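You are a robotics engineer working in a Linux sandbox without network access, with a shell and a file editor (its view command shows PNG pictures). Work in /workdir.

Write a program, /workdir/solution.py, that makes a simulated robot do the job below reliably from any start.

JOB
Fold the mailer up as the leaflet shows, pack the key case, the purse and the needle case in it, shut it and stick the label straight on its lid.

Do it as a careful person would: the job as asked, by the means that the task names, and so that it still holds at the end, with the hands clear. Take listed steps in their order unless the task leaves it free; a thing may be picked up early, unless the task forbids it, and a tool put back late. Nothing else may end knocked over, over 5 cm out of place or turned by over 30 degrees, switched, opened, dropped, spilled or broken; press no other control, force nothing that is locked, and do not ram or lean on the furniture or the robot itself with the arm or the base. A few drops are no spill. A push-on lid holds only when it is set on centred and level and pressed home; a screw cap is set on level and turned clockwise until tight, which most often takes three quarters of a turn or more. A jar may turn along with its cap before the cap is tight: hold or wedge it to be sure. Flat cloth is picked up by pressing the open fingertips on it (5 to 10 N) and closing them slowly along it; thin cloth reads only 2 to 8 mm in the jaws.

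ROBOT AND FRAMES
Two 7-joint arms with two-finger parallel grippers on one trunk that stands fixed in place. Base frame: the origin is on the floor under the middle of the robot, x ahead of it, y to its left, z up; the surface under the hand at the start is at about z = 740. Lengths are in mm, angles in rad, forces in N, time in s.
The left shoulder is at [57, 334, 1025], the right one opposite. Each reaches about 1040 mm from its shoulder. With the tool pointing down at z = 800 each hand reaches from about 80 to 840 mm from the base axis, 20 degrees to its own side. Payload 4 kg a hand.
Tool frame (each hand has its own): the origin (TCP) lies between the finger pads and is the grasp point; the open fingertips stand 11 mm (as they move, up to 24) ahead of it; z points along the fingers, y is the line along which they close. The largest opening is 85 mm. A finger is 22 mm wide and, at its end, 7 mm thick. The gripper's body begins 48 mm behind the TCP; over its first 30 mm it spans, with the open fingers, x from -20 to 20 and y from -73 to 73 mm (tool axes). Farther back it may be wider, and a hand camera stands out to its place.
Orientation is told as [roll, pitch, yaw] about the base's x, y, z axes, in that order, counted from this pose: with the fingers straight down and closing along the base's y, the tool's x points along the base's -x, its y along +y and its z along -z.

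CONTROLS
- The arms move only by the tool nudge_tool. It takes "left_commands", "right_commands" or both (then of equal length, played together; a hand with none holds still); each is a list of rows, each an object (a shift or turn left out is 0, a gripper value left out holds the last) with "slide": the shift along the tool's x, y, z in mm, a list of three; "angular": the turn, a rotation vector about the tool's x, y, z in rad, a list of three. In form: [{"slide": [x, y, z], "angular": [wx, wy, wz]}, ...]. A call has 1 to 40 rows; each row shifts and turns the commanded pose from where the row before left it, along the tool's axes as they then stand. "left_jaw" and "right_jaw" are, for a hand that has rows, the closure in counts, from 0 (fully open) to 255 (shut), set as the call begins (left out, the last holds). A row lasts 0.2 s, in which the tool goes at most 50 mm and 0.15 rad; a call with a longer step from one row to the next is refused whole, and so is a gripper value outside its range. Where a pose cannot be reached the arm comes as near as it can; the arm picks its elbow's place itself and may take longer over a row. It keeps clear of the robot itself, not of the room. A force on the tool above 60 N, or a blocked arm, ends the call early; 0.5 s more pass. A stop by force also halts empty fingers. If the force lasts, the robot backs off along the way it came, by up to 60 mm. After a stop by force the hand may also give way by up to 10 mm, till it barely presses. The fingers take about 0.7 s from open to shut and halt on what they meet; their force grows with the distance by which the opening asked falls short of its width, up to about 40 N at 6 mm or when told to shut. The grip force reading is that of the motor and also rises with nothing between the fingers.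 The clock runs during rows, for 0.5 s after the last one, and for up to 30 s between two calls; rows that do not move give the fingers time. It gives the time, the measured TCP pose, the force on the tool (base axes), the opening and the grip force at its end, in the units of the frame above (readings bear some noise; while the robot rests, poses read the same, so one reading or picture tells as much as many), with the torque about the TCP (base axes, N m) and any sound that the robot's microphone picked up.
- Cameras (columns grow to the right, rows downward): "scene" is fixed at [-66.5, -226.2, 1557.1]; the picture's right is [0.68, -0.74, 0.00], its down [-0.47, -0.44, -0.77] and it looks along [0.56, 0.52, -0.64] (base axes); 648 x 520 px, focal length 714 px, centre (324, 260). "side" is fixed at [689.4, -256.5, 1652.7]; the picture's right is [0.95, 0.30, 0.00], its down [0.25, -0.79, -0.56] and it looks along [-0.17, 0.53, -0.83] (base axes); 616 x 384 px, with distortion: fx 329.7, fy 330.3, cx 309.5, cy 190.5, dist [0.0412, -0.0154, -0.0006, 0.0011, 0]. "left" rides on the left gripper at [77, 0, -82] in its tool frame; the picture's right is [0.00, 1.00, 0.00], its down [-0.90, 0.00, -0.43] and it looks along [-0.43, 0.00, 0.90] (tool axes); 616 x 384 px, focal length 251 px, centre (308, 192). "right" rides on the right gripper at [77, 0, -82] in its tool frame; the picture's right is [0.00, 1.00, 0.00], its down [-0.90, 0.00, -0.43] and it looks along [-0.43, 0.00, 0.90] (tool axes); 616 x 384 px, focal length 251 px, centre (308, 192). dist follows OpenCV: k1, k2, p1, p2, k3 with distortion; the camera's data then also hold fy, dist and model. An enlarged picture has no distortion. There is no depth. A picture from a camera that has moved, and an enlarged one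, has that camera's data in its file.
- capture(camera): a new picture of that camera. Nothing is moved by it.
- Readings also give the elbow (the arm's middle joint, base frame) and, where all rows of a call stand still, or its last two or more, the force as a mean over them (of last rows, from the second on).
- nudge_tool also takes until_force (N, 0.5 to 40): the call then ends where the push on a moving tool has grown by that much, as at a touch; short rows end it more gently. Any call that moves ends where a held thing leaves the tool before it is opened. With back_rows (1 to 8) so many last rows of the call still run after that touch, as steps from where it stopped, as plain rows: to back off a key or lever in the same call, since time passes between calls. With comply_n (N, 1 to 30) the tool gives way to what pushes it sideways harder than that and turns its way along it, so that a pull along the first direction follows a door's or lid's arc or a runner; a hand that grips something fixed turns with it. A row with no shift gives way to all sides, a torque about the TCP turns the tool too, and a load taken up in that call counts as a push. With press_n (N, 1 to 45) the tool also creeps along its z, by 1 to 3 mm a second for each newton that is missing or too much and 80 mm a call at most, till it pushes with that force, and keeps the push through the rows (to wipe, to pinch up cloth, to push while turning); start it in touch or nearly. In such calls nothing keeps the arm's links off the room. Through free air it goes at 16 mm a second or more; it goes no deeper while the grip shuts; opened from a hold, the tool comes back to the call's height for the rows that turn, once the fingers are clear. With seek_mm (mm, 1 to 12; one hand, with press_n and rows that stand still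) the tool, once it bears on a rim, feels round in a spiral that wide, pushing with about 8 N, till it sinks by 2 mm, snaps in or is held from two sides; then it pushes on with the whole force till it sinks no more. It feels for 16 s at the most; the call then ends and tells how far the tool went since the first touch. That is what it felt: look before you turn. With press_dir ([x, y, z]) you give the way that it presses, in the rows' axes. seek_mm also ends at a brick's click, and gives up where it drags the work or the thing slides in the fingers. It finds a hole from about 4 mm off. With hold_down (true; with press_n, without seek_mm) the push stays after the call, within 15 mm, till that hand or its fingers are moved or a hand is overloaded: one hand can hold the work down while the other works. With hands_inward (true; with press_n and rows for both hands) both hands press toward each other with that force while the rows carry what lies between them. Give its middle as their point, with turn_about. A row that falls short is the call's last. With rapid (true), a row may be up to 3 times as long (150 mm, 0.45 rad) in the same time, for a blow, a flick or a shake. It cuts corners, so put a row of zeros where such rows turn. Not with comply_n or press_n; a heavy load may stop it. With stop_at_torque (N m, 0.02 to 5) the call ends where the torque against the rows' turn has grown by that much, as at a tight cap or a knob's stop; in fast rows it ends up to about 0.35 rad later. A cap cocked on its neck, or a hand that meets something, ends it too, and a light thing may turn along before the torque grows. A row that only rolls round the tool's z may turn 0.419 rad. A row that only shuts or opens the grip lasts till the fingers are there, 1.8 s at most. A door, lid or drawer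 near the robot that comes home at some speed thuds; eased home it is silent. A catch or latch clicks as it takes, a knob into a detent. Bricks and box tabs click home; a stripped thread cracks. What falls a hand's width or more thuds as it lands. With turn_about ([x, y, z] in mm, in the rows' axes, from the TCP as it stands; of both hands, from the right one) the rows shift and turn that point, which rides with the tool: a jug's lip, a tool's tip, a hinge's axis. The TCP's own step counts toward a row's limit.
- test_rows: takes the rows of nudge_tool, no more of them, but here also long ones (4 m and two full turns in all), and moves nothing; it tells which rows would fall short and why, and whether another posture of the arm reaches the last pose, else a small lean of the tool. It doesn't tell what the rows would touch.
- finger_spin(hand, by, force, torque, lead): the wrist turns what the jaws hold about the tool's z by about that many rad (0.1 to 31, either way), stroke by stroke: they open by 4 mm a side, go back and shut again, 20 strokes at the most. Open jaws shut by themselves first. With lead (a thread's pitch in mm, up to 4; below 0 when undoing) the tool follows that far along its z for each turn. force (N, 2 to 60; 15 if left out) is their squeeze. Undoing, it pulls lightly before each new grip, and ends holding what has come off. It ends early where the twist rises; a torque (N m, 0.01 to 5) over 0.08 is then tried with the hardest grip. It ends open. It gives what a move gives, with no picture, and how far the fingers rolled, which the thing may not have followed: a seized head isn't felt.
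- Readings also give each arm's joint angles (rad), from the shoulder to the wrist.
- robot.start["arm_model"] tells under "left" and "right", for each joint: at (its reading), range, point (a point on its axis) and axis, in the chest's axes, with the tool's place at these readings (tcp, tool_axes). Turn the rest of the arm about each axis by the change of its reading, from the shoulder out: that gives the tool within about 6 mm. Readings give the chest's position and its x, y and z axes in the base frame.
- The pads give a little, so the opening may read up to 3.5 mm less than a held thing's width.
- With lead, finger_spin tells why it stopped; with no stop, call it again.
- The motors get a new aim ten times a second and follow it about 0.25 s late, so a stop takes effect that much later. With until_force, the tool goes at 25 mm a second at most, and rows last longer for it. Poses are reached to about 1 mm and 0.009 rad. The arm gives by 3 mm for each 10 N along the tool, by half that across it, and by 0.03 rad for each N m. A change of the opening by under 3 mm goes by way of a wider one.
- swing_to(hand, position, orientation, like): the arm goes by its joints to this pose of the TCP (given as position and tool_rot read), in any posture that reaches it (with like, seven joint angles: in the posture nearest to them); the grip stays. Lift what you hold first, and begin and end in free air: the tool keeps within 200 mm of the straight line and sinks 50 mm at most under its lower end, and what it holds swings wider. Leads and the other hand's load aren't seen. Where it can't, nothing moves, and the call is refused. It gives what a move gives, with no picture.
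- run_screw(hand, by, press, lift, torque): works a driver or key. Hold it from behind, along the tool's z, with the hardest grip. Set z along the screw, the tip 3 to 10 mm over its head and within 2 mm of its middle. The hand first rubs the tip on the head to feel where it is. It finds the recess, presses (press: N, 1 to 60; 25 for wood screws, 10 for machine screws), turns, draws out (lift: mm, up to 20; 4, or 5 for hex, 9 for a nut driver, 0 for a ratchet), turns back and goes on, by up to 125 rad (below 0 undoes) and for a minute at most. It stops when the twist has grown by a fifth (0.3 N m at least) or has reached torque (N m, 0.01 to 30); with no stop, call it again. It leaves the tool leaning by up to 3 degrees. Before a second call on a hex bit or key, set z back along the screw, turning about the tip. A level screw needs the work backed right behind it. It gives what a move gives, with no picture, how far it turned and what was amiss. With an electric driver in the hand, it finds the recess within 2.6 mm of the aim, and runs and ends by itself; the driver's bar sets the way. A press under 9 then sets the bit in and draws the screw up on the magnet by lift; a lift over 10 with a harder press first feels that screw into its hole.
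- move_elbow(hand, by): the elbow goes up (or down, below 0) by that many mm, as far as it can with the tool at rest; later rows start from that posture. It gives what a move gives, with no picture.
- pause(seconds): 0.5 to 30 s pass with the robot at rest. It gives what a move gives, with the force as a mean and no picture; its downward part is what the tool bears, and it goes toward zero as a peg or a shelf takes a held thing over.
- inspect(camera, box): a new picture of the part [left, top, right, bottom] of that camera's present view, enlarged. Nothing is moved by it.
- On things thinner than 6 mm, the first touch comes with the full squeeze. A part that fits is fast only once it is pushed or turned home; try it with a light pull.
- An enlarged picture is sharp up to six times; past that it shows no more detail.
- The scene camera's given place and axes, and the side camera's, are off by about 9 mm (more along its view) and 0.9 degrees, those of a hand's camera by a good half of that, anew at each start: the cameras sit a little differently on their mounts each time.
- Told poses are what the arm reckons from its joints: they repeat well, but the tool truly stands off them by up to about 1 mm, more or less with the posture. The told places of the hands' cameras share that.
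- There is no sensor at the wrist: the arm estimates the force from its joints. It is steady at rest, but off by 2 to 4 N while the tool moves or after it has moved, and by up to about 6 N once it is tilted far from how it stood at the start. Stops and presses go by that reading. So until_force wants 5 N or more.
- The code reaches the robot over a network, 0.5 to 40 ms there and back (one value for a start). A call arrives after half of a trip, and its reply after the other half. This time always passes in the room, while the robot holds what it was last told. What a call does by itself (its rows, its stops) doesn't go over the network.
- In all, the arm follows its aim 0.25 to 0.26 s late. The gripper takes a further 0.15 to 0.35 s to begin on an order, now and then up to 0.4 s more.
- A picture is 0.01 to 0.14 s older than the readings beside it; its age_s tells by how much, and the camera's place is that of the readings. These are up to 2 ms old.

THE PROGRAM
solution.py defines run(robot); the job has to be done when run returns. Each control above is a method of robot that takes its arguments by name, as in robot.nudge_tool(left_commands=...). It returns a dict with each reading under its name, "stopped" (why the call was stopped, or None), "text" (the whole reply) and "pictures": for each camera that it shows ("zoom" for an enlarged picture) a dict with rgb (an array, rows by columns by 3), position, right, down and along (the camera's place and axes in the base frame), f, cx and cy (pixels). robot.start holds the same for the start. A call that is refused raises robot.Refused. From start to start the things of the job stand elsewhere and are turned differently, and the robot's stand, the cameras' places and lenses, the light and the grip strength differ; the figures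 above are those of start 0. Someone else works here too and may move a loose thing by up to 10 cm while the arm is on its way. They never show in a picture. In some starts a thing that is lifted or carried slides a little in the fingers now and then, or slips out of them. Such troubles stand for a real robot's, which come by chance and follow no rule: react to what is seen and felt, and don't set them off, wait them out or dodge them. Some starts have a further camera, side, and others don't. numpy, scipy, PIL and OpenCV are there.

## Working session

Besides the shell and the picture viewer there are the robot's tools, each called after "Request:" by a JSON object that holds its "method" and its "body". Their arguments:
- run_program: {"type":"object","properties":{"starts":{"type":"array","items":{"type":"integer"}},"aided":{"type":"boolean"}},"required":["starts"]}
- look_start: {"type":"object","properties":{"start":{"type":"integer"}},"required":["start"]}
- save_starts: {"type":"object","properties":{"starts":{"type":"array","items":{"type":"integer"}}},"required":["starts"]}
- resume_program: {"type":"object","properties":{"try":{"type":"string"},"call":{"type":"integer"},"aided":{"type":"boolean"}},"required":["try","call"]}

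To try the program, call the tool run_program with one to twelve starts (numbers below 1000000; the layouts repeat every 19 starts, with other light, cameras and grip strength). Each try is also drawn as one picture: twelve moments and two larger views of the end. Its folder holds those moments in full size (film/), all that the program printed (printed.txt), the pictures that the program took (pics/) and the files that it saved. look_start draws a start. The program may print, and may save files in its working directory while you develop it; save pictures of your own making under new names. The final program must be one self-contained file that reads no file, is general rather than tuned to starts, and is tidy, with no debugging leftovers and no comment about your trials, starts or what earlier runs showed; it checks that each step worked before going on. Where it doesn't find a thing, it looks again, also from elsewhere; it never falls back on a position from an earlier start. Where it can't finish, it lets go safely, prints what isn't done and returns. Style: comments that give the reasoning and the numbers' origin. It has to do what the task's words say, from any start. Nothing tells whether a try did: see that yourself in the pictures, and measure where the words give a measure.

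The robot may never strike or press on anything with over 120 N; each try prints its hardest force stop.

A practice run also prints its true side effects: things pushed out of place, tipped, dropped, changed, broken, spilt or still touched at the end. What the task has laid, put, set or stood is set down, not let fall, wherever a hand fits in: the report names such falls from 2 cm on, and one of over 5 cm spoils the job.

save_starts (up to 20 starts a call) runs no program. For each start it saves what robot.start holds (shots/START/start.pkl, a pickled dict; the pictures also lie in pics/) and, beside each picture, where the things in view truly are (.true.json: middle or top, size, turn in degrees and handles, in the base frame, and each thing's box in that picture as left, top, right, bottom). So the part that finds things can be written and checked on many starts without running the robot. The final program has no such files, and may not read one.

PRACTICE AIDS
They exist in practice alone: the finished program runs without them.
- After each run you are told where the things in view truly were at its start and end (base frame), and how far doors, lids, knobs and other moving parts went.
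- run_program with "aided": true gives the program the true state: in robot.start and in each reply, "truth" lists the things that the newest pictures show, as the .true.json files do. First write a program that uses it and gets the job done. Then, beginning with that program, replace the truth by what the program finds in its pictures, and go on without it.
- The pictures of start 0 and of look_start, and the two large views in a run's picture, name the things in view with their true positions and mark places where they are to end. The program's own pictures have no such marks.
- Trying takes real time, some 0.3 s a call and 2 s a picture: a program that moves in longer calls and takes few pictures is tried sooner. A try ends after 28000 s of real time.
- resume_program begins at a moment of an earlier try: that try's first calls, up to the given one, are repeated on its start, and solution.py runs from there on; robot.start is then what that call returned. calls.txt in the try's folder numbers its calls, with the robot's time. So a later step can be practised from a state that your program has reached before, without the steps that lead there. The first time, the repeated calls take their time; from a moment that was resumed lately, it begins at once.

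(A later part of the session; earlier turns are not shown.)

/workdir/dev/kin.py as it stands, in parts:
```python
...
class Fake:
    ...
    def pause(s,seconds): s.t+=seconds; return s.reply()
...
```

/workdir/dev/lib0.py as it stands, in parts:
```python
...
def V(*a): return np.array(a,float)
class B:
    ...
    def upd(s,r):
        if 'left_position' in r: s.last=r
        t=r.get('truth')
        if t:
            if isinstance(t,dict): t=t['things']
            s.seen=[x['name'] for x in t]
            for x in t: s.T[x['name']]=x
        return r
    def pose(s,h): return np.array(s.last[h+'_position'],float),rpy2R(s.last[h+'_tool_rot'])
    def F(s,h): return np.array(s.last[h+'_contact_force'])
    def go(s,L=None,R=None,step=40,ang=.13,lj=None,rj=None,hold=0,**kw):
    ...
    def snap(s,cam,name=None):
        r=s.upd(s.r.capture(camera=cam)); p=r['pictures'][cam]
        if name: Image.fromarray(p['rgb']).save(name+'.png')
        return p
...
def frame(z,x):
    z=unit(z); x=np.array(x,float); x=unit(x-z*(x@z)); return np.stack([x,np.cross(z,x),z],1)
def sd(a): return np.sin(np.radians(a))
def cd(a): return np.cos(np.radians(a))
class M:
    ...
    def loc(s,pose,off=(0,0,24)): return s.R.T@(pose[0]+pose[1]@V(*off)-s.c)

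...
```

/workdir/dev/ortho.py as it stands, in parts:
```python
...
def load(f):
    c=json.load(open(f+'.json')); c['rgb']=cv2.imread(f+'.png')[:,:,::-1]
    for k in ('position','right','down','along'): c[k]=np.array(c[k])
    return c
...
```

```bash
cd /workdir; ls; ls runs dev; cat dev/lib0.py; cat solution.py | tail -80
```

```text
dev
pics
runs
shots
solution.py
start0
tmp
dev:
dry.py
kin.py
lib0.py
mont.py
ortho.py

runs:
002_start2
003_start12
004_start12
005_start12
006_start12
007_start12
008_start12
009_start12
010_start12
011_start12
012_start12
013_start12
014_start12
import numpy as np, json, time
from scipy.spatial.transform import Rotation as Rot
from PIL import Image
np.set_printoptions(precision=1,suppress=True,linewidth=160)
R0=np.diag([-1.,1,-1])
def rpy2R(a): return Rot.from_euler('xyz',a).as_matrix()@R0
def R2rpy(R): return Rot.from_matrix(R@R0.T).as_euler('xyz')
def Rz(d): return Rot.from_euler('z',d,degrees=True).as_matrix()
def Ry(d): return Rot.from_euler('y',d,degrees=True).as_matrix()
def Rx(d): return Rot.from_euler('x',d,degrees=True).as_matrix()
def V(*a): return np.array(a,float)
class B:
    def __init__(s,robot):
        s.r=robot; s.last=robot.start; s.t0=time.time(); s.T={}; s.upd(robot.start); s.n=0; s.cmd={h:s.pose(h) for h in ('left','right')}
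    def upd(s,r):
        if 'left_position' in r: s.last=r
        t=r.get('truth')
        if t:
            if isinstance(t,dict): t=t['things']
            s.seen=[x['name'] for x in t]
            for x in t: s.T[x['name']]=x
        return r
    def pose(s,h): return np.array(s.last[h+'_position'],float),rpy2R(s.last[h+'_tool_rot'])
    def F(s,h): return np.array(s.last[h+'_contact_force'])
    def go(s,L=None,R=None,step=40,ang=.13,lj=None,rj=None,hold=0,**kw):
        paths={h:p for h,p in (('left',L),('right',R)) if p is not None}
        paths={h:(p if isinstance(p,list) else [p]) for h,p in paths.items()}
        cur={h:s.cmd[h] for h in paths}
        rows={h:[] for h in paths}
        for i in range(max(len(p) for p in paths.values())):
            tg={h:paths[h][min(i,len(paths[h])-1)] for h in paths}
            n=1
            for h in paths:
                n=max(n,int(np.ceil(np.linalg.norm(tg[h][0]-cur[h][0])/step)),int(np.ceil(Rot.from_matrix(cur[h][1].T@tg[h][1]).magnitude()/ang)))
            for h in paths:
                p,Rm=cur[h]; d=(tg[h][0]-p)/n; w=Rot.from_matrix(Rm.T@tg[h][1]).as_rotvec()/n
                for k in range(n):
                    rows[h].append({'slide':(Rm.T@d).tolist(),'angular':w.tolist()}); Rm=Rm@Rot.from_rotvec(w).as_matrix()
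                cur[h]=tg[h]
        for h in rows: rows[h]+=[{'slide':[0,0,0]}]*hold
        N=len(next(iter(rows.values())))
        for a in range(0,N,40):
            k=dict(kw)
            for h in rows: k[h+'_commands']=rows[h][a:a+40]
            if lj is not None: k['left_jaw']=lj
            if rj is not None: k['right_jaw']=rj
            r=s.upd(s.r.nudge_tool(**k)); s.n+=1
            bad=[x for x in r['text'].split('\n') if 'out of reach' in x or 'short by' in x]
            if bad: raise RuntimeError(bad)
            if r['stopped']: print('  stopped:',r['stopped'][:70]); break
        for h in paths:
            s.cmd[h]=cur[h] if not r['stopped'] and 'press_n' not in kw else (s.pose(h)[0],cur[h][1] if Rot.from_matrix(cur[h][1].T@s.pose(h)[1]).magnitude()<.03 else s.pose(h)[1])
            if np.linalg.norm(s.cmd[h][0]-s.pose(h)[0])>12: print('  OFF',h,s.pose(h)[0]-s.cmd[h][0])
        return r
    def rep(s,tag=''):
        l=s.last
        print(tag,'t%.1f w%.0f'%(l['t'],time.time()-s.t0),'L',l['left_position'],l['left_contact_force'],l['left_grip_width'],'R',l['right_position'],l['right_contact_force'],l['right_grip_width'],[x for x in l['text'].split('\n') if 'sound' in x or 'hear' in x])
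    def snap(s,cam,name=None):
        r=s.upd(s.r.capture(camera=cam)); p=r['pictures'][cam]
        if name: Image.fromarray(p['rgb']).save(name+'.png')
        return p
    def zoom(s,cam,box,name=None):
        r=s.upd(s.r.inspect(camera=cam,box=[int(x) for x in box])); p=r['pictures']['zoom']
        if name: Image.fromarray(p['rgb']).save(name+'.png')
        return p
    def angles(s):
        m=s.T['mailer']
        print('    mailer',m['centre'],m['yaw'],m['tilt'],' '.join(''.join(w[0] for w in n[7:].split())+'=%d'%s.T[n]['now'] for n in sorted(s.seen) if 'now' in s.T[n]))
def unit(v): v=np.array(v,float); return v/np.linalg.norm(v)
def frame(z,x):
    z=unit(z); x=np.array(x,float); x=unit(x-z*(x@z)); return np.stack([x,np.cross(z,x),z],1)
def sd(a): return np.sin(np.radians(a))
def cd(a): return np.cos(np.radians(a))
class M:
    def __init__(s,c,yaw): s.c=np.array([c[0],c[1],740.]); s.R=Rz(yaw)
    def P(s,p,Rl,off=(0,0,24)):
        R=s.R@Rl; return s.c+s.R@V(*p)-R@V(*off),R
    def loc(s,pose,off=(0,0,24)): return s.R.T@(pose[0]+pose[1]@V(*off)-s.c)

def proj(c,P):
    d=np.array(P)-c['position']; z=d@c['along']
    return np.stack([c['cx']+c['f']*(d@c['right'])/z,c['cy']+c['f']*(d@c['down'])/z],-1)
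def zoomat(b,cam,P,size,name):
    c=b.r.start['pictures'].get(cam) if cam in('scene','side') else None
    if c is None:
        if cam in('scene','side'):
            if not hasattr(b,'cams'): b.cams={}
            if cam not in b.cams: b.cams[cam]=b.snap(cam)
            c=b.cams[cam]
        else: c=b.snap(cam)
    x,y=proj(c,P); w=c['f']*size/((np.array(P)-c['position'])@c['along'])/2; H,W=c['rgb'].shape[:2]; h=w*H/W
    return b.zoom(cam,[max(0,x-w),max(0,y-h),min(W,x+w),min(H,y+h)],name)
            if bad: raise RuntimeError(bad)
            if r['stopped']: print('  stopped:',r['stopped'][:70]); break
        for h in paths:
            s.cmd[h]=cur[h] if not r['stopped'] and 'press_n' not in kw else (s.pose(h)[0],cur[h][1] if Rot.from_matrix(cur[h][1].T@s.pose(h)[1]).magnitude()<.03 else s.pose(h)[1])
            if np.linalg.norm(s.cmd[h][0]-s.pose(h)[0])>12: print('  OFF',h,s.pose(h)[0]-s.cmd[h][0])
        return r
    def rep(s,tag=''):
        l=s.last
        print(tag,'t%.1f w%.0f'%(l['t'],time.time()-s.t0),'L',l['left_position'],l['left_contact_force'],l['left_grip_width'],'R',l['right_position'],l['right_contact_force'],l['right_grip_width'],[x for x in l['text'].split('\n') if 'sound' in x or 'hear' in x])
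    def snap(s,cam,name=None):
        r=s.upd(s.r.capture(camera=cam)); p=r['pictures'][cam]
        if name: Image.fromarray(p['rgb']).save(name+'.png')
        return p
    def zoom(s,cam,box,name=None):
        r=s.upd(s.r.inspect(camera=cam,box=[int(x) for x in box])); p=r['pictures']['zoom']
        if name: Image.fromarray(p['rgb']).save(name+'.png')
        return p
    def angles(s):
        m=s.T['mailer']
        print('    mailer',m['centre'],m['yaw'],m['tilt'],' '.join(''.join(w[0] for w in n[7:].split())+'=%d'%s.T[n]['now'] for n in sorted(s.seen) if 'now' in s.T[n]))
def unit(v): v=np.array(v,float); return v/np.linalg.norm(v)
def frame(z,x):
    z=unit(z); x=np.array(x,float); x=unit(x-z*(x@z)); return np.stack([x,np.cross(z,x),z],1)
def sd(a): return np.sin(np.radians(a))
def cd(a): return np.cos(np.radians(a))
class M:
    def __init__(s,c,yaw): s.c=np.array([c[0],c[1],740.]); s.R=Rz(yaw)
    def P(s,p,Rl,off=(0,0,24)):
        R=s.R@Rl; return s.c+s.R@V(*p)-R@V(*off),R
    def loc(s,pose,off=(0,0,24)): return s.R.T@(pose[0]+pose[1]@V(*off)-s.c)

def proj(c,P):
    d=np.array(P)-c['position']; z=d@c['along']
    return np.stack([c['cx']+c['f']*(d@c['right'])/z,c['cy']+c['f']*(d@c['down'])/z],-1)
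def zoomat(b,cam,P,size,name):
    c=b.r.start['pictures'].get(cam) if cam in('scene','side') else None
    if c is None:
        if cam in('scene','side'):
            if not hasattr(b,'cams'): b.cams={}
            if cam not in b.cams: b.cams[cam]=b.snap(cam)
            c=b.cams[cam]
        else: c=b.snap(cam)
    x,y=proj(c,P); w=c['f']*size/((np.array(P)-c['position'])@c['along'])/2; H,W=c['rgb'].shape[:2]; h=w*H/W
    return b.zoom(cam,[max(0,x-w),max(0,y-h),min(W,x+w),min(H,y+h)],name)
def run(robot):
    b=B(robot)
    m=M(b.T['mailer']['centre'],-88.7)
    Rr=frame([-sd(45),0,-cd(45)],[0,1,0])
    b.go(R=m.P((-5,30,150),Rr),L=m.P((-250,-145,150),frame([0,0,-1],[-1,-1,0])),lj=255,rj=255)
    b.go(R=m.P((-5,30,12),Rr),L=m.P((-30,-150,20),frame([0,0,-1],[-1,-1,0])))
    Rl=frame([0,0,-1],[-.2,-1,0])
    r=b.go(R=b.cmd['right'],hold=3,press_n=35,hold_down=True,press_dir=(b.pose('right')[1].T@V(0,0,-1)).tolist()); print(m.loc(b.pose('right')))
    b.snap('left'); m=M(b.T['mailer']['centre'],-88.7)
    cor=np.array([[sx*11,sy*6,24] for sx in(-1,1) for sy in(-1,1)],float)
    w=cor@Rl.T; off=Rl.T@V(0,w[:,1].max(),w[:,2].min())
    P=lambda v,z: m.P((-25-(30 if z>50 or v>-70 else 0),v,z),Rl,off)
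    def st(tag): 
        b.snap('left'); print('  ',tag,m.loc(b.pose('left'),off)[1:],'F',(m.R.T@b.F('left'))[1:],b.T['mailer']['centre'][0],b.T['mailer front wall']['now'])
    b.go(L=[P(-136,20),P(-136,3),P(-136,-1),P(-131,-1)],hold=1)
    d=(Rl.T@V(0,1,0)).tolist(); up=Rl.T@V(0,0,1)
    b.upd(robot.nudge_tool(left_commands=[{'slide':[0,0,0]}]*2,press_n=14,press_dir=d)); st('in')
    for dz in (1,1,1,1.5,2,2):
        b.upd(robot.nudge_tool(left_commands=[{'slide':(up*dz).tolist()}]*5,press_n=14,press_dir=d)); st('up')
    b.cmd['left']=(b.pose('left')[0],m.R@Rl)
    if b.T['mailer front wall']['now']<20: return
    r=58
    arc=lambda a: P(-61.4-r*cd(a),-1+r*sd(a))
    b.go(L=[arc(a) for a in (50,60,70,80)]); st('up')
    for A in (80,100,120,140,160,175):
        b.go(L=[arc(a) for a in np.arange(max(A-40,80),A+1,10)]+[arc(A)],hold=2); st('at %d'%A)
        if A==120: b.upd(robot.pause(seconds=15)); st('held')
        if A<130: b.go(L=[arc(a) for a in np.arange(A,79,-10)]+[P(-135,56)])
        else: b.go(L=[arc(a) for a in np.arange(A,79,-10)])
        st('back')
        if A==120: b.upd(robot.pause(seconds=15)); st('free')
    b.upd(robot.pause(seconds=20)); st('20s')
    b.go(L=[P(-72,90),P(10,90),P(10,55)])
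    for v in (-70,-95):
        b.go(L=P(v,55 if v>-80 else 51),step=10,hold=2); st('rev')
        b.go(L=P(0,55),step=15); st('free')
```

```bash
cd /workdir; cat dev/kin.py; cat dev/dry.py; cat dev/ortho.py; cat dev/mont.py; ls shots/12 shots/12/pics
```

```text
import numpy as np,pickle,json,glob
from scipy.spatial.transform import Rotation as Rot
R0=np.diag([-1.,1,-1])
def rv(w):
    t=np.linalg.norm(w)
    if t<1e-12: return np.eye(3)
    k=w/t; K=np.array([[0,-k[2],k[1]],[k[2],0,-k[0]],[-k[1],k[0],0]]); return np.eye(3)+np.sin(t)*K+(1-np.cos(t))*K@K
class Arm:
    def __init__(s,m,chest):
        s.q0=np.array(m['at']); s.pt=np.array(m['point'])+chest; s.ax=np.array(m['axis']); s.ax/=np.linalg.norm(s.ax,axis=1)[:,None]
        s.tcp=np.array(m['tcp'])+chest; s.R=Rot.from_matrix(np.array(m['tool_axes']).T).as_matrix(); s.lim=np.array(m['range']); s.q=s.q0.copy()
    def fk(s,q):
        R=np.eye(3); t=np.zeros(3); P=[];A=[]
        for i in range(7):
            p=R@s.pt[i]+t; a=R@s.ax[i]; P.append(p);A.append(a)
            Q=rv(a*(q[i]-s.q0[i])); R=Q@R; t=Q@(t-p)+p
        return R@s.tcp+t,R@s.R,np.array(P),np.array(A)
    def ik(s,p,R,q=None,it=30):
        q=(s.q if q is None else q).copy()
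        for k in range(it):
            x,Q,P,A=s.fk(q); e=np.r_[(p-x)/300,Rot.from_matrix(R@Q.T).as_rotvec()]
            if np.abs(e).max()<2e-4 and k>2: break
            J=np.vstack([np.cross(A,x-P).T/300,A.T]); free=np.ones(7)
            for _ in range(3):
                Jf=J*free; Ji=Jf.T@np.linalg.inv(Jf@Jf.T+1e-4*np.eye(6)); n=np.zeros(7); n[2]=-.1*q[2] if k<3 else 0
                dq=Ji@e+(np.eye(7)-Ji@Jf)@(n*free); dq*=min(1,.3/np.abs(dq).max().clip(1e-9))
                bad=((q+dq<s.lim[:,0])&(q<=s.lim[:,0]+1e-6))|((q+dq>s.lim[:,1])&(q>=s.lim[:,1]-1e-6))
                if not (bad&(free>0)).any(): break
                free[bad]=0
            q=np.clip(q+dq*free,s.lim[:,0],s.lim[:,1])
        x,Q,P,A=s.fk(q); return q,np.linalg.norm(p-x),Rot.from_matrix(R@Q.T).magnitude()
def hand_boxes(w):
    "centre, half size, rotation in the tool frame for opening w"
    I=np.eye(3); y=w/2+5.5; s=(y-13.2+12.4)/66.6; tip=24-66.6*(1-np.sqrt(1-min(((w/2-1.5+13.2-0)/66.6),.99)**2))*0
    tip=24-13*(w/85)**2.2; B=[]
    for g in(-1,1):
        B.append(([0,g*(w/2+3.2),tip-18.5],[11,3.2,18.5],I)); B.append(([0,g*(w/2+9.5),tip-24],[7,3.2,17.5],I))
        def link(a,b,hx,hy):
            a=np.array([0,g*a[0],a[1]]);b=np.array([0,g*b[0],b[1]]); z=b-a; L=np.linalg.norm(z); z=z/L; x=np.array([1.,0,0]); B.append(((a+b)/2,[hx,hy,L/2+hy*.8],np.stack([x,np.cross(z,x),z],1)))
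        f=w/85
        link((w/2+6,tip-44),(w/2+25,tip-51),13,6.5)
        link((w/2+25,tip-51),(54+8*f,-64-24*f),14,6.5)
        link((w/2+6+4,tip-44-14*(1-f)-8*f),(13,-77),19.5,5.5)
    B+=[([0,0,-78],[12,40,28],I),([0,0,-140],[36,36,36],I),([-42.5,0,-103],[11.5,17,19],I),([81,0,-100],[13,14,13],rv(np.array([0,-.44,0]))),([54,0,-120],[20,6,5],rv(np.array([0,-.44,0]))),([56,0,-153],[22,45,13],I),([0,0,-245],[42,42,70],I)]
    return [(np.array(c,float),np.array(h,float),R) for c,h,R in B]
_G=np.array([[a,b,c] for a in(-1,0,1) for b in(-1,0,1) for c in(-1,-.5,0,.5,1)])
def hand_pts(w): return np.vstack([c+(_G*h)@R.T for c,h,R in hand_boxes(w)])
def hand_dist(P,p,R,w):
    L=(P-p)@R; d=1e9
    for c,h,Q in hand_boxes(w): d=min(d,np.linalg.norm(np.maximum(np.abs((L-c)@Q)-h,0),axis=1).min())
    return d
class Refused(Exception): pass
class Fake:
    "kinematics only"
    Refused=Refused
    def __init__(s,n):
        s.start=pickle.load(open(f'/workdir/shots/{n}/start.pkl','rb')); T={}
        for f in glob.glob(f'/workdir/shots/{n}/pics/*.true.json'):
            for t in json.load(open(f))['things']: T[t['name']]=t
        s.start['truth']=list(T.values()); s.H=('left','right'); s.t=0; s.n=0
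        s.arm={h:Arm(s.start['arm_model'][h],np.array(s.start['chest position'])) for h in s.H}
        s.cmd={h:s.arm[h].fk(s.arm[h].q)[:2] for h in s.H}; s.w={h:85. for h in s.H}
    def reply(s):
        r={'stopped':None,'text':'','t':s.t,'truth':s.start['truth'],'pictures':dict(s.start['pictures'],zoom=s.start['pictures']['scene'])}
        for h in s.H:
            p,R=s.cmd[h]; r.update({h+'_position':list(p),h+'_tool_rot':list(Rot.from_matrix(R@R0.T).as_euler('xyz')),h+'_contact_force':[0,0,0],h+'_grip_width':s.w[h],h+'_joint angles':list(s.arm[h].q),h+'_wrist_torque':[0,0,0],h+'_grasp_force':0})
        return r
    def nudge_tool(s,**k):
        s.n+=1; bad={}; dm=1e9
        for h in s.H:
            if h+'_jaw' in k and h+'_commands' in k: s.w[h]=max(0,85.3-.336*k[h+'_jaw'])
        N=len(k.get('left_commands') or k.get('right_commands'))
        for i in range(N):
            for h in s.H:
                if h+'_commands' not in k: continue
                r=k[h+'_commands'][i]; p,R=s.cmd[h]; p=p+R@np.array(r.get('slide',[0,0,0.])); R=R@rv(np.array(r.get('angular',[0,0,0.]),float)); s.cmd[h]=p,R
                a=s.arm[h]; a.q,e,g=a.ik(p,R)
                if (e>2 or g>.02) and h not in bad: bad[h]=(i,round(e),round(g,2),np.round(a.q,2))
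            p,R=s.cmd['left']; dm=min(dm,hand_dist(p+hand_pts(s.w['left'])@R.T,*s.cmd['right'],s.w['right']))
        if bad: print('!! call',s.n,'short',bad)
        if dm<20: print('!! call',s.n,'hands %.0f mm apart'%dm)
        s.t+=.2*N+.5; return s.reply()
    def pause(s,seconds): s.t+=seconds; return s.reply()
    def capture(s,camera): return s.reply()
    def inspect(s,camera,box): return s.reply()
import sys,os,io,contextlib; sys.path[:0]=['/workdir/dev','/workdir']
import kin,solution
os.chdir('/workdir/tmp'); o=io.StringIO()
try:
    with contextlib.redirect_stdout(o): r=kin.Fake(int(sys.argv[1])); solution.run(r)
finally: print('\n'.join(l for l in o.getvalue().split('\n') if l.startswith('!!'))[:3000],'t=%.0f'%r.t)
import json,cv2,numpy as np,sys
def load(f):
    c=json.load(open(f+'.json')); c['rgb']=cv2.imread(f+'.png')[:,:,::-1]
    for k in ('position','right','down','along'): c[k]=np.array(c[k])
    return c
def proj(c,P):
    d=P-c['position']; z=d@c['along']
    return np.stack([c['cx']+c['f']*(d@c['right'])/z,c['cy']+c['f']*(d@c['down'])/z],-1)
def ortho(c,o,U,Vv,ur,vr,s):
    u=np.arange(ur[0],ur[1],1/s); v=np.arange(vr[1],vr[0],-1/s)
    P=o+u[None,:,None]*U+v[:,None,None]*Vv
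    m=proj(c,P).astype(np.float32)-.5
    return cv2.remap(np.ascontiguousarray(c['rgb']),m[...,0],m[...,1],cv2.INTER_CUBIC)
def grid(im,ur,vr,s,st=20):
    im=im.copy()
    for u in range(int(np.ceil(ur[0]/st)*st),int(ur[1]),st):
        x=int((u-ur[0])*s); ov=im.copy(); cv2.line(ov,(x,0),(x,im.shape[0]),(0,255,255),1); im=cv2.addWeighted(im,.75,ov,.25,0); cv2.putText(im,str(u),(x+1,10),0,.35,(255,255,0),1)
    for v in range(int(np.ceil(vr[0]/st)*st),int(vr[1]),st):
        y=int((vr[1]-v)*s); ov=im.copy(); cv2.line(ov,(0,y),(im.shape[1],y),(0,255,255),1); im=cv2.addWeighted(im,.75,ov,.25,0); cv2.putText(im,str(v),(0,y-1),0,.35,(255,255,0),1)
    return im
import sys
from PIL import Image
# mont.py out cols scale files...
out,cols,sc=sys.argv[1],int(sys.argv[2]),float(sys.argv[3]); ims=[Image.open(f).convert('RGB') for f in sys.argv[4:]]
ims=[i.resize((int(i.width*sc),int(i.height*sc)),Image.LANCZOS) for i in ims]
w=max(i.width for i in ims); h=max(i.height for i in ims)
W=Image.new('RGB',(w*cols,h*((len(ims)+cols-1)//cols)))
for k,i in enumerate(ims): W.paste(i,((k%cols)*w,(k//cols)*h))
W.save(out)
shots/12:
pics
start.pkl

shots/12/pics:
000_left.json
000_left.png
000_left.true.json
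000_right.json
000_right.png
000_right.true.json
000_scene.json
000_scene.png
000_scene.true.json
000_side.json
000_side.png
000_side.true.json
```

View /workdir/start0/pics/000_scene.png

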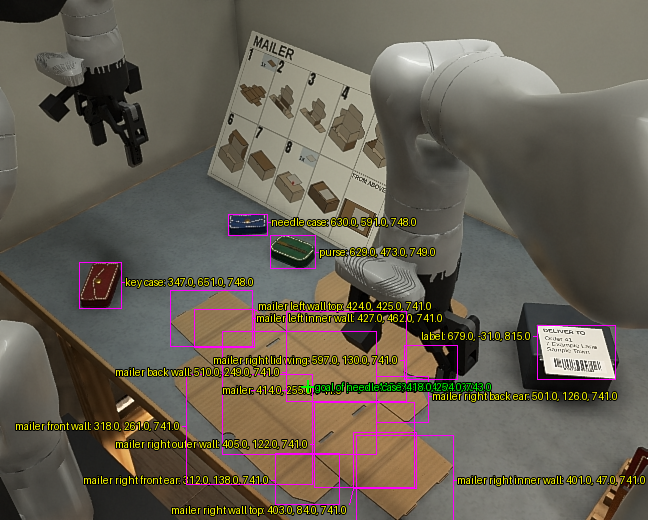

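```bash
cd /workdir; ls tmp runs/014_start12 runs/014_start12/film; cat runs/014_start12/printed.txt | head -60; python3 -c "
import json
d=json.load(open('shots/12/pics/000_scene.true.json'))
for t in d['things']: print(t)
"
```

```text
runs/014_start12:
calls.txt
film
film.png
pics
printed.txt
solution.py

runs/014_start12/film:
00_0s.png
01_5s.png
02_11s.png
03_17s.png
04_23s.png
05_29s.png
06_64s.png
07_71s.png
08_79s.png
09_99s.png
10_105s.png
11_110s.png

tmp:
a.png
b.png
scenes0.png
scenes1.png
[-6.6 32.1  5.9]
   in [-128.     0.1] F [-9.1  7.8] 520.0 0.1
   up [-124.     1.7] F [-12.4  -0.2] 523.0 1.6
   up [-122.8    6.1] F [-12.3  -0.9] 524.0 5.3
   up [-120.5   11.3] F [-13.    0.8] 526.0 9.4
   up [-118.6   19. ] F [-12.7   0.6] 526.0 15.9
   up [-114.6   29.6] F [-10.6  -0.1] 526.0 25.3
   up [-108.1   41.2] F [-9.3  4.9] 526.0 36.5
  stopped: stopped in row 4 (right hand): the force on the tool passed its limit 
   up [-93.2  54.2] F [1.3 1.3] 528.0 20.3
   at 80 [-72.   56.7] F [-0.3  0. ] 528.0 20.3
   back [-135.5   56.5] F [-0.3  2. ] 528.0 20.3
   at 100 [-51.1  56.8] F [1.  1.8] 528.0 20.3
   back [-135.    56.4] F [0.3 2.7] 528.0 20.3
   at 120 [-32.7  49.7] F [1.5 0.8] 528.0 20.3
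   held [-32.7  49.8] F [0.3 1.4] 528.0 20.3
   back [-135.8   56.7] F [-0.   0.9] 528.0 20.3
   free [-135.4   56.5] F [ 0.2 -0.3] 528.0 20.3
   at 140 [-17.4  36.3] F [0.5 1.3] 528.0 20.3
   back [-71.4  56.8] F [1.2 0.7] 528.0 20.3
   at 160 [-7.6 19. ] F [2.3 2.5] 528.0 20.3
   back [-71.6  56.4] F [0.6 2. ] 528.0 20.3
   at 175 [-4.3  3.9] F [2.6 2.9] 528.0 20.3
   back [-66.8  57.1] F [ 0.7 -1.6] 528.0 20.3
   20s [-66.8  57.1] F [ 0.6 -1.2] 528.0 20.3
   rev [-70.4  55.2] F [1.2 1. ] 528.0 20.3
   free [-0.6 55.6] F [0.3 0.7] 528.0 20.3
   rev [-95.5  51.3] F [ 1.7 -1. ] 528.0 20.3
   free [-0.5 55.1] F [ 1.9 -0.2] 528.0 20.3
{'name': 'mailer', 'centre': [516.0, 251.0, 741.0], 'size': [196.0, 123.0, 3.0], 'yaw': -89.0, 'tilt': 0, 'foot_top_z': [740.0, 743.0], 'box': [254, 265, 339, 354]}
{'name': 'key case', 'centre': [454.0, 633.0, 748.0], 'size': [95.0, 48.0, 17.0], 'yaw': 70.0, 'tilt': 0, 'foot_top_z': [740.0, 757.0], 'box': [274, 155, 312, 189]}
{'name': 'mailer inside', 'top': [520.0, 251.0, 743.0], 'size': [152.0, 96.0], 'yaw': -89.0}
{'name': 'purse', 'centre': [682.0, 603.0, 749.0], 'size': [76.0, 52.0, 18.0], 'yaw': 159.0, 'tilt': 0, 'foot_top_z': [740.0, 758.0], 'box': [379, 172, 418, 198]}
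{'name': 'needle case', 'centre': [645.0, 478.0, 748.0], 'size': [70.0, 40.0, 16.0], 'yaw': 106.0, 'tilt': 0, 'foot_top_z': [740.0, 756.0], 'box': [366, 207, 393, 238]}
{'name': 'label', 'centre': [651.0, 0.0, 815.0], 'size': [92.0, 92.0, 0.0], 'yaw': -75.0, 'tilt': 0, 'foot_top_z': [814.0, 816.0], 'box': [333, 383, 417, 455]}
{'name': 'mailer right front ear', 'centre': [425.0, 126.0, 741.0], 'handles': [[429.0, 104.0, 741.0]], 'moves': 'turns', 'axis': [-1.0, -0.02, 0.0], 'pivot': [422.0, 153.0, 741.0], 'now': -0.0, 'shut_open': [90.0, 0.0], 'box': [211, 346, 253, 378]}
{'name': 'mailer left inner wall', 'centre': [511.0, 459.0, 741.0], 'handles': [[511.0, 485.0, 741.0]], 'moves': 'turns', 'axis': [1.0, 0.02, 0.0], 'pivot': [512.0, 425.0, 741.0], 'now': 0.0, 'shut_open': [90.0, 0.0], 'box': [279, 215, 340, 240]}
{'name': 'mailer right wall top', 'centre': [521.0, 80.0, 741.0], 'moves': 'turns', 'axis': [-1.0, -0.02, 0.0], 'pivot': [520.0, 83.0, 741.0], 'now': 0.0, 'shut_open': [90.0, 0.0], 'box': [249, 386, 327, 394]}
{'name': 'mailer right inner wall', 'centre': [521.0, 43.0, 741.0], 'handles': [[522.0, 16.0, 741.0]], 'moves': 'turns', 'axis': [-1.0, -0.02, 0.0], 'pivot': [521.0, 77.0, 741.0], 'now': 0.0, 'shut_open': [90.0, 0.0], 'box': [243, 390, 326, 437]}
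{'name': 'mailer right outer wall', 'centre': [520.0, 118.0, 741.0], 'moves': 'turns', 'axis': [-1.0, -0.02, 0.0], 'pivot': [519.0, 152.0, 741.0], 'now': 0.0, 'shut_open': [90.0, 0.0], 'box': [247, 350, 332, 392]}
{'name': 'mailer left wall top', 'centre': [512.0, 421.0, 741.0], 'moves': 'turns', 'axis': [1.0, 0.02, 0.0], 'pivot': [512.0, 418.0, 741.0], 'now': 0.0, 'shut_open': [90.0, 0.0], 'box': [278, 237, 339, 242]}
{'name': 'mailer front wall', 'centre': [421.0, 248.0, 741.0], 'moves': 'turns', 'axis': [-0.02, 1.0, 0.0], 'pivot': [455.0, 249.0, 741.0], 'now': 0.0, 'shut_open': [90.0, 0.0], 'box': [213, 264, 271, 349]}
{'name': 'mailer left outer wall', 'centre': [513.0, 384.0, 741.0], 'moves': 'turns', 'axis': [1.0, 0.02, 0.0], 'pivot': [514.0, 349.0, 741.0], 'now': 0.0, 'shut_open': [90.0, 0.0], 'box': [272, 239, 341, 267]}
{'name': 'mailer left front ear', 'centre': [419.0, 371.0, 741.0], 'handles': [[422.0, 393.0, 741.0]], 'moves': 'turns', 'axis': [1.0, 0.02, 0.0], 'pivot': [417.0, 343.0, 741.0], 'now': -0.0, 'shut_open': [90.0, 0.0], 'box': [236, 244, 274, 266]}
{'name': 'mailer left back ear', 'centre': [608.0, 375.0, 741.0], 'handles': [[604.0, 397.0, 741.0]], 'moves': 'turns', 'axis': [1.0, 0.02, 0.0], 'pivot': [611.0, 348.0, 741.0], 'now': 0.0, 'shut_open': [90.0, 0.0], 'box': [340, 248, 375, 270]}
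```

```bash
cd /workdir; head -30 runs/014_start12/calls.txt | cut -c1-220; ls runs/002_start2 runs/002_start2/pics runs/003_start12 | head -60
```

```text
1 5.4 s nudge_tool
2 7.3 s nudge_tool
3 8.6 s nudge_tool
4 8.7 s capture
5 11.0 s nudge_tool
6 11.9 s nudge_tool
7 12.0 s capture
8 13.6 s nudge_tool
9 13.6 s capture
10 15.1 s nudge_tool
11 15.2 s capture
12 16.7 s nudge_tool
13 16.8 s capture
14 18.3 s nudge_tool
15 18.3 s capture
16 19.9 s nudge_tool
17 19.9 s capture
18 21.5 s nudge_tool
19 21.5 s capture
20 22.8 s nudge_tool
21 22.8 s capture
22 24.1 s nudge_tool
23 24.2 s capture
24 25.3 s nudge_tool
25 25.4 s capture
26 27.3 s nudge_tool
27 27.3 s capture
28 28.9 s nudge_tool
29 28.9 s capture
30 31.3 s nudge_tool
runs/002_start2:
blank.png
calls.txt
feeder.png
film
film.png
grip.png
leaf_a.png
leaf_b.png
leaf_c.png
leaf_d.png
pics
printed.txt
solution.py

runs/002_start2/pics:
000_left.json
000_left.png
000_right.json
000_right.png
000_scene.json
000_scene.png
000_side.json
000_side.png
001_zoom.json
001_zoom.png
002_zoom.json
002_zoom.png
003_zoom.json
003_zoom.png
004_zoom.json
004_zoom.png
005_zoom.json
005_zoom.png
006_zoom.json
006_zoom.png
007_zoom.json
007_zoom.png

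runs/003_start12:
calls.txt
film
film.png
g0.png
g1.png
g2.png
pics
printed.txt
solution.py
top.png
z0.png
z1.png
z2.png
z3.png
z4.png
z5.png
z6.png
```

View /workdir/runs/014_start12/film/05_29s.png

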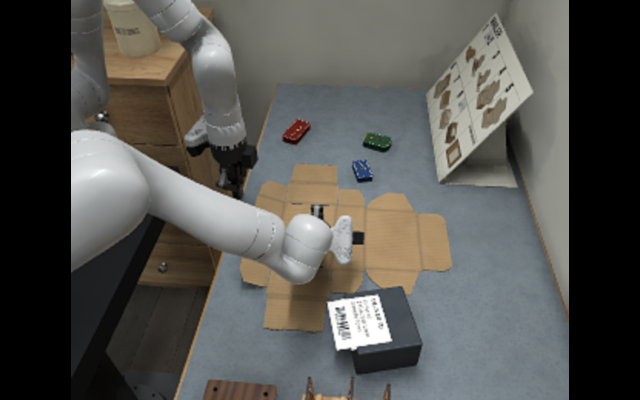

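```bash
cd /workdir; python3 dev/mont.py tmp/a.png 2 1 runs/002_start2/leaf_a.png runs/002_start2/leaf_b.png runs/002_start2/leaf_c.png runs/002_start2/leaf_d.png
```

```text
(no output)
```

View /workdir/tmp/a.png

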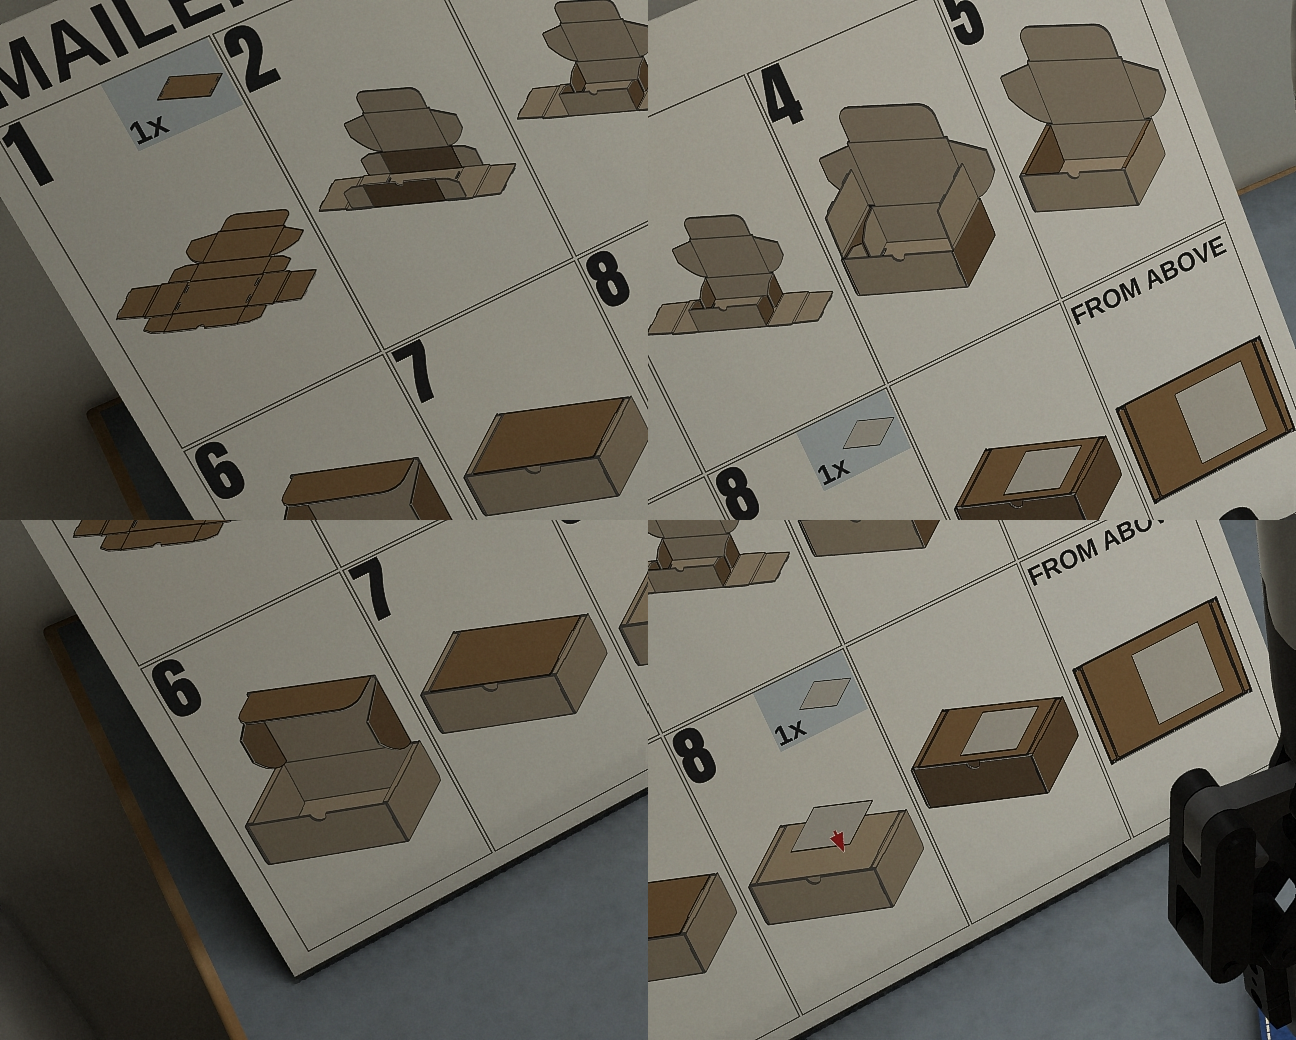

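```bash
cd /workdir; cat dev/lib0.py - > solution.py <<'EOF'
def run(robot):
    b=B(robot)
    b.snap('left'); m=M(b.T['mailer']['centre'],-88.7)
    Rl=frame([0,0,-1],[-.2,-1,0])
    cor=np.array([[sx*11,sy*6,24] for sx in(-1,1) for sy in(-1,1)],float)
    w=cor@Rl.T; off=Rl.T@V(0,w[:,1].max(),w[:,2].min())
    P=lambda v,z: m.P((-25,v,z),Rl,off)
    def st(tag): 
        b.snap('left'); print('  ',tag,m.loc(b.pose('left'),off)[1:],'F',(m.R.T@b.F('left'))[1:],'hold',m.R.T@b.F('right'),b.T['mailer']['centre'][0],b.T['mailer front wall']['now'])
    st('start')
    arc=lambda a,r: P(-61.4-r*cd(a),r*sd(a))
    b.go(L=arc(36.5,65),hold=1); st('a')
    for a in (42,48,54,60):
        b.go(L=arc(a,65),step=2); st('arc %d'%a)
    b.go(L=[arc(a,65) for a in (50,40)]+[P(-140,40)],hold=2); st('free')
    a0=b.T['mailer front wall']['now']
    ed=lambda a: P(-61.4-69*cd(a)-1.5*sd(a),69*sd(a)-20+a/12) if a<=90 else P(-61.4-56*cd(a)-1.5*sd(a),56*sd(a)+1.5)
    for A in (75,90,105,120,135,150,165):
        b.go(L=[P(-140,69*sd(a0)-18)] if a0<80 else ed(a0-12))
        b.go(L=[ed(a) for a in np.arange(a0,A,5)]+[ed(A)],hold=2); st('at %d'%A)
        if A==120: b.upd(robot.pause(seconds=15)); st('held')
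        b.go(L=[ed(a) for a in np.arange(A,max(a0-1,A-75),-8)],hold=1)
        st('back'); a0=b.T['mailer front wall']['now']
        if A==120: b.upd(robot.pause(seconds=15)); st('free')
    b.upd(robot.pause(seconds=20)); st('20s')
EOF
```

```text
(no output)
```

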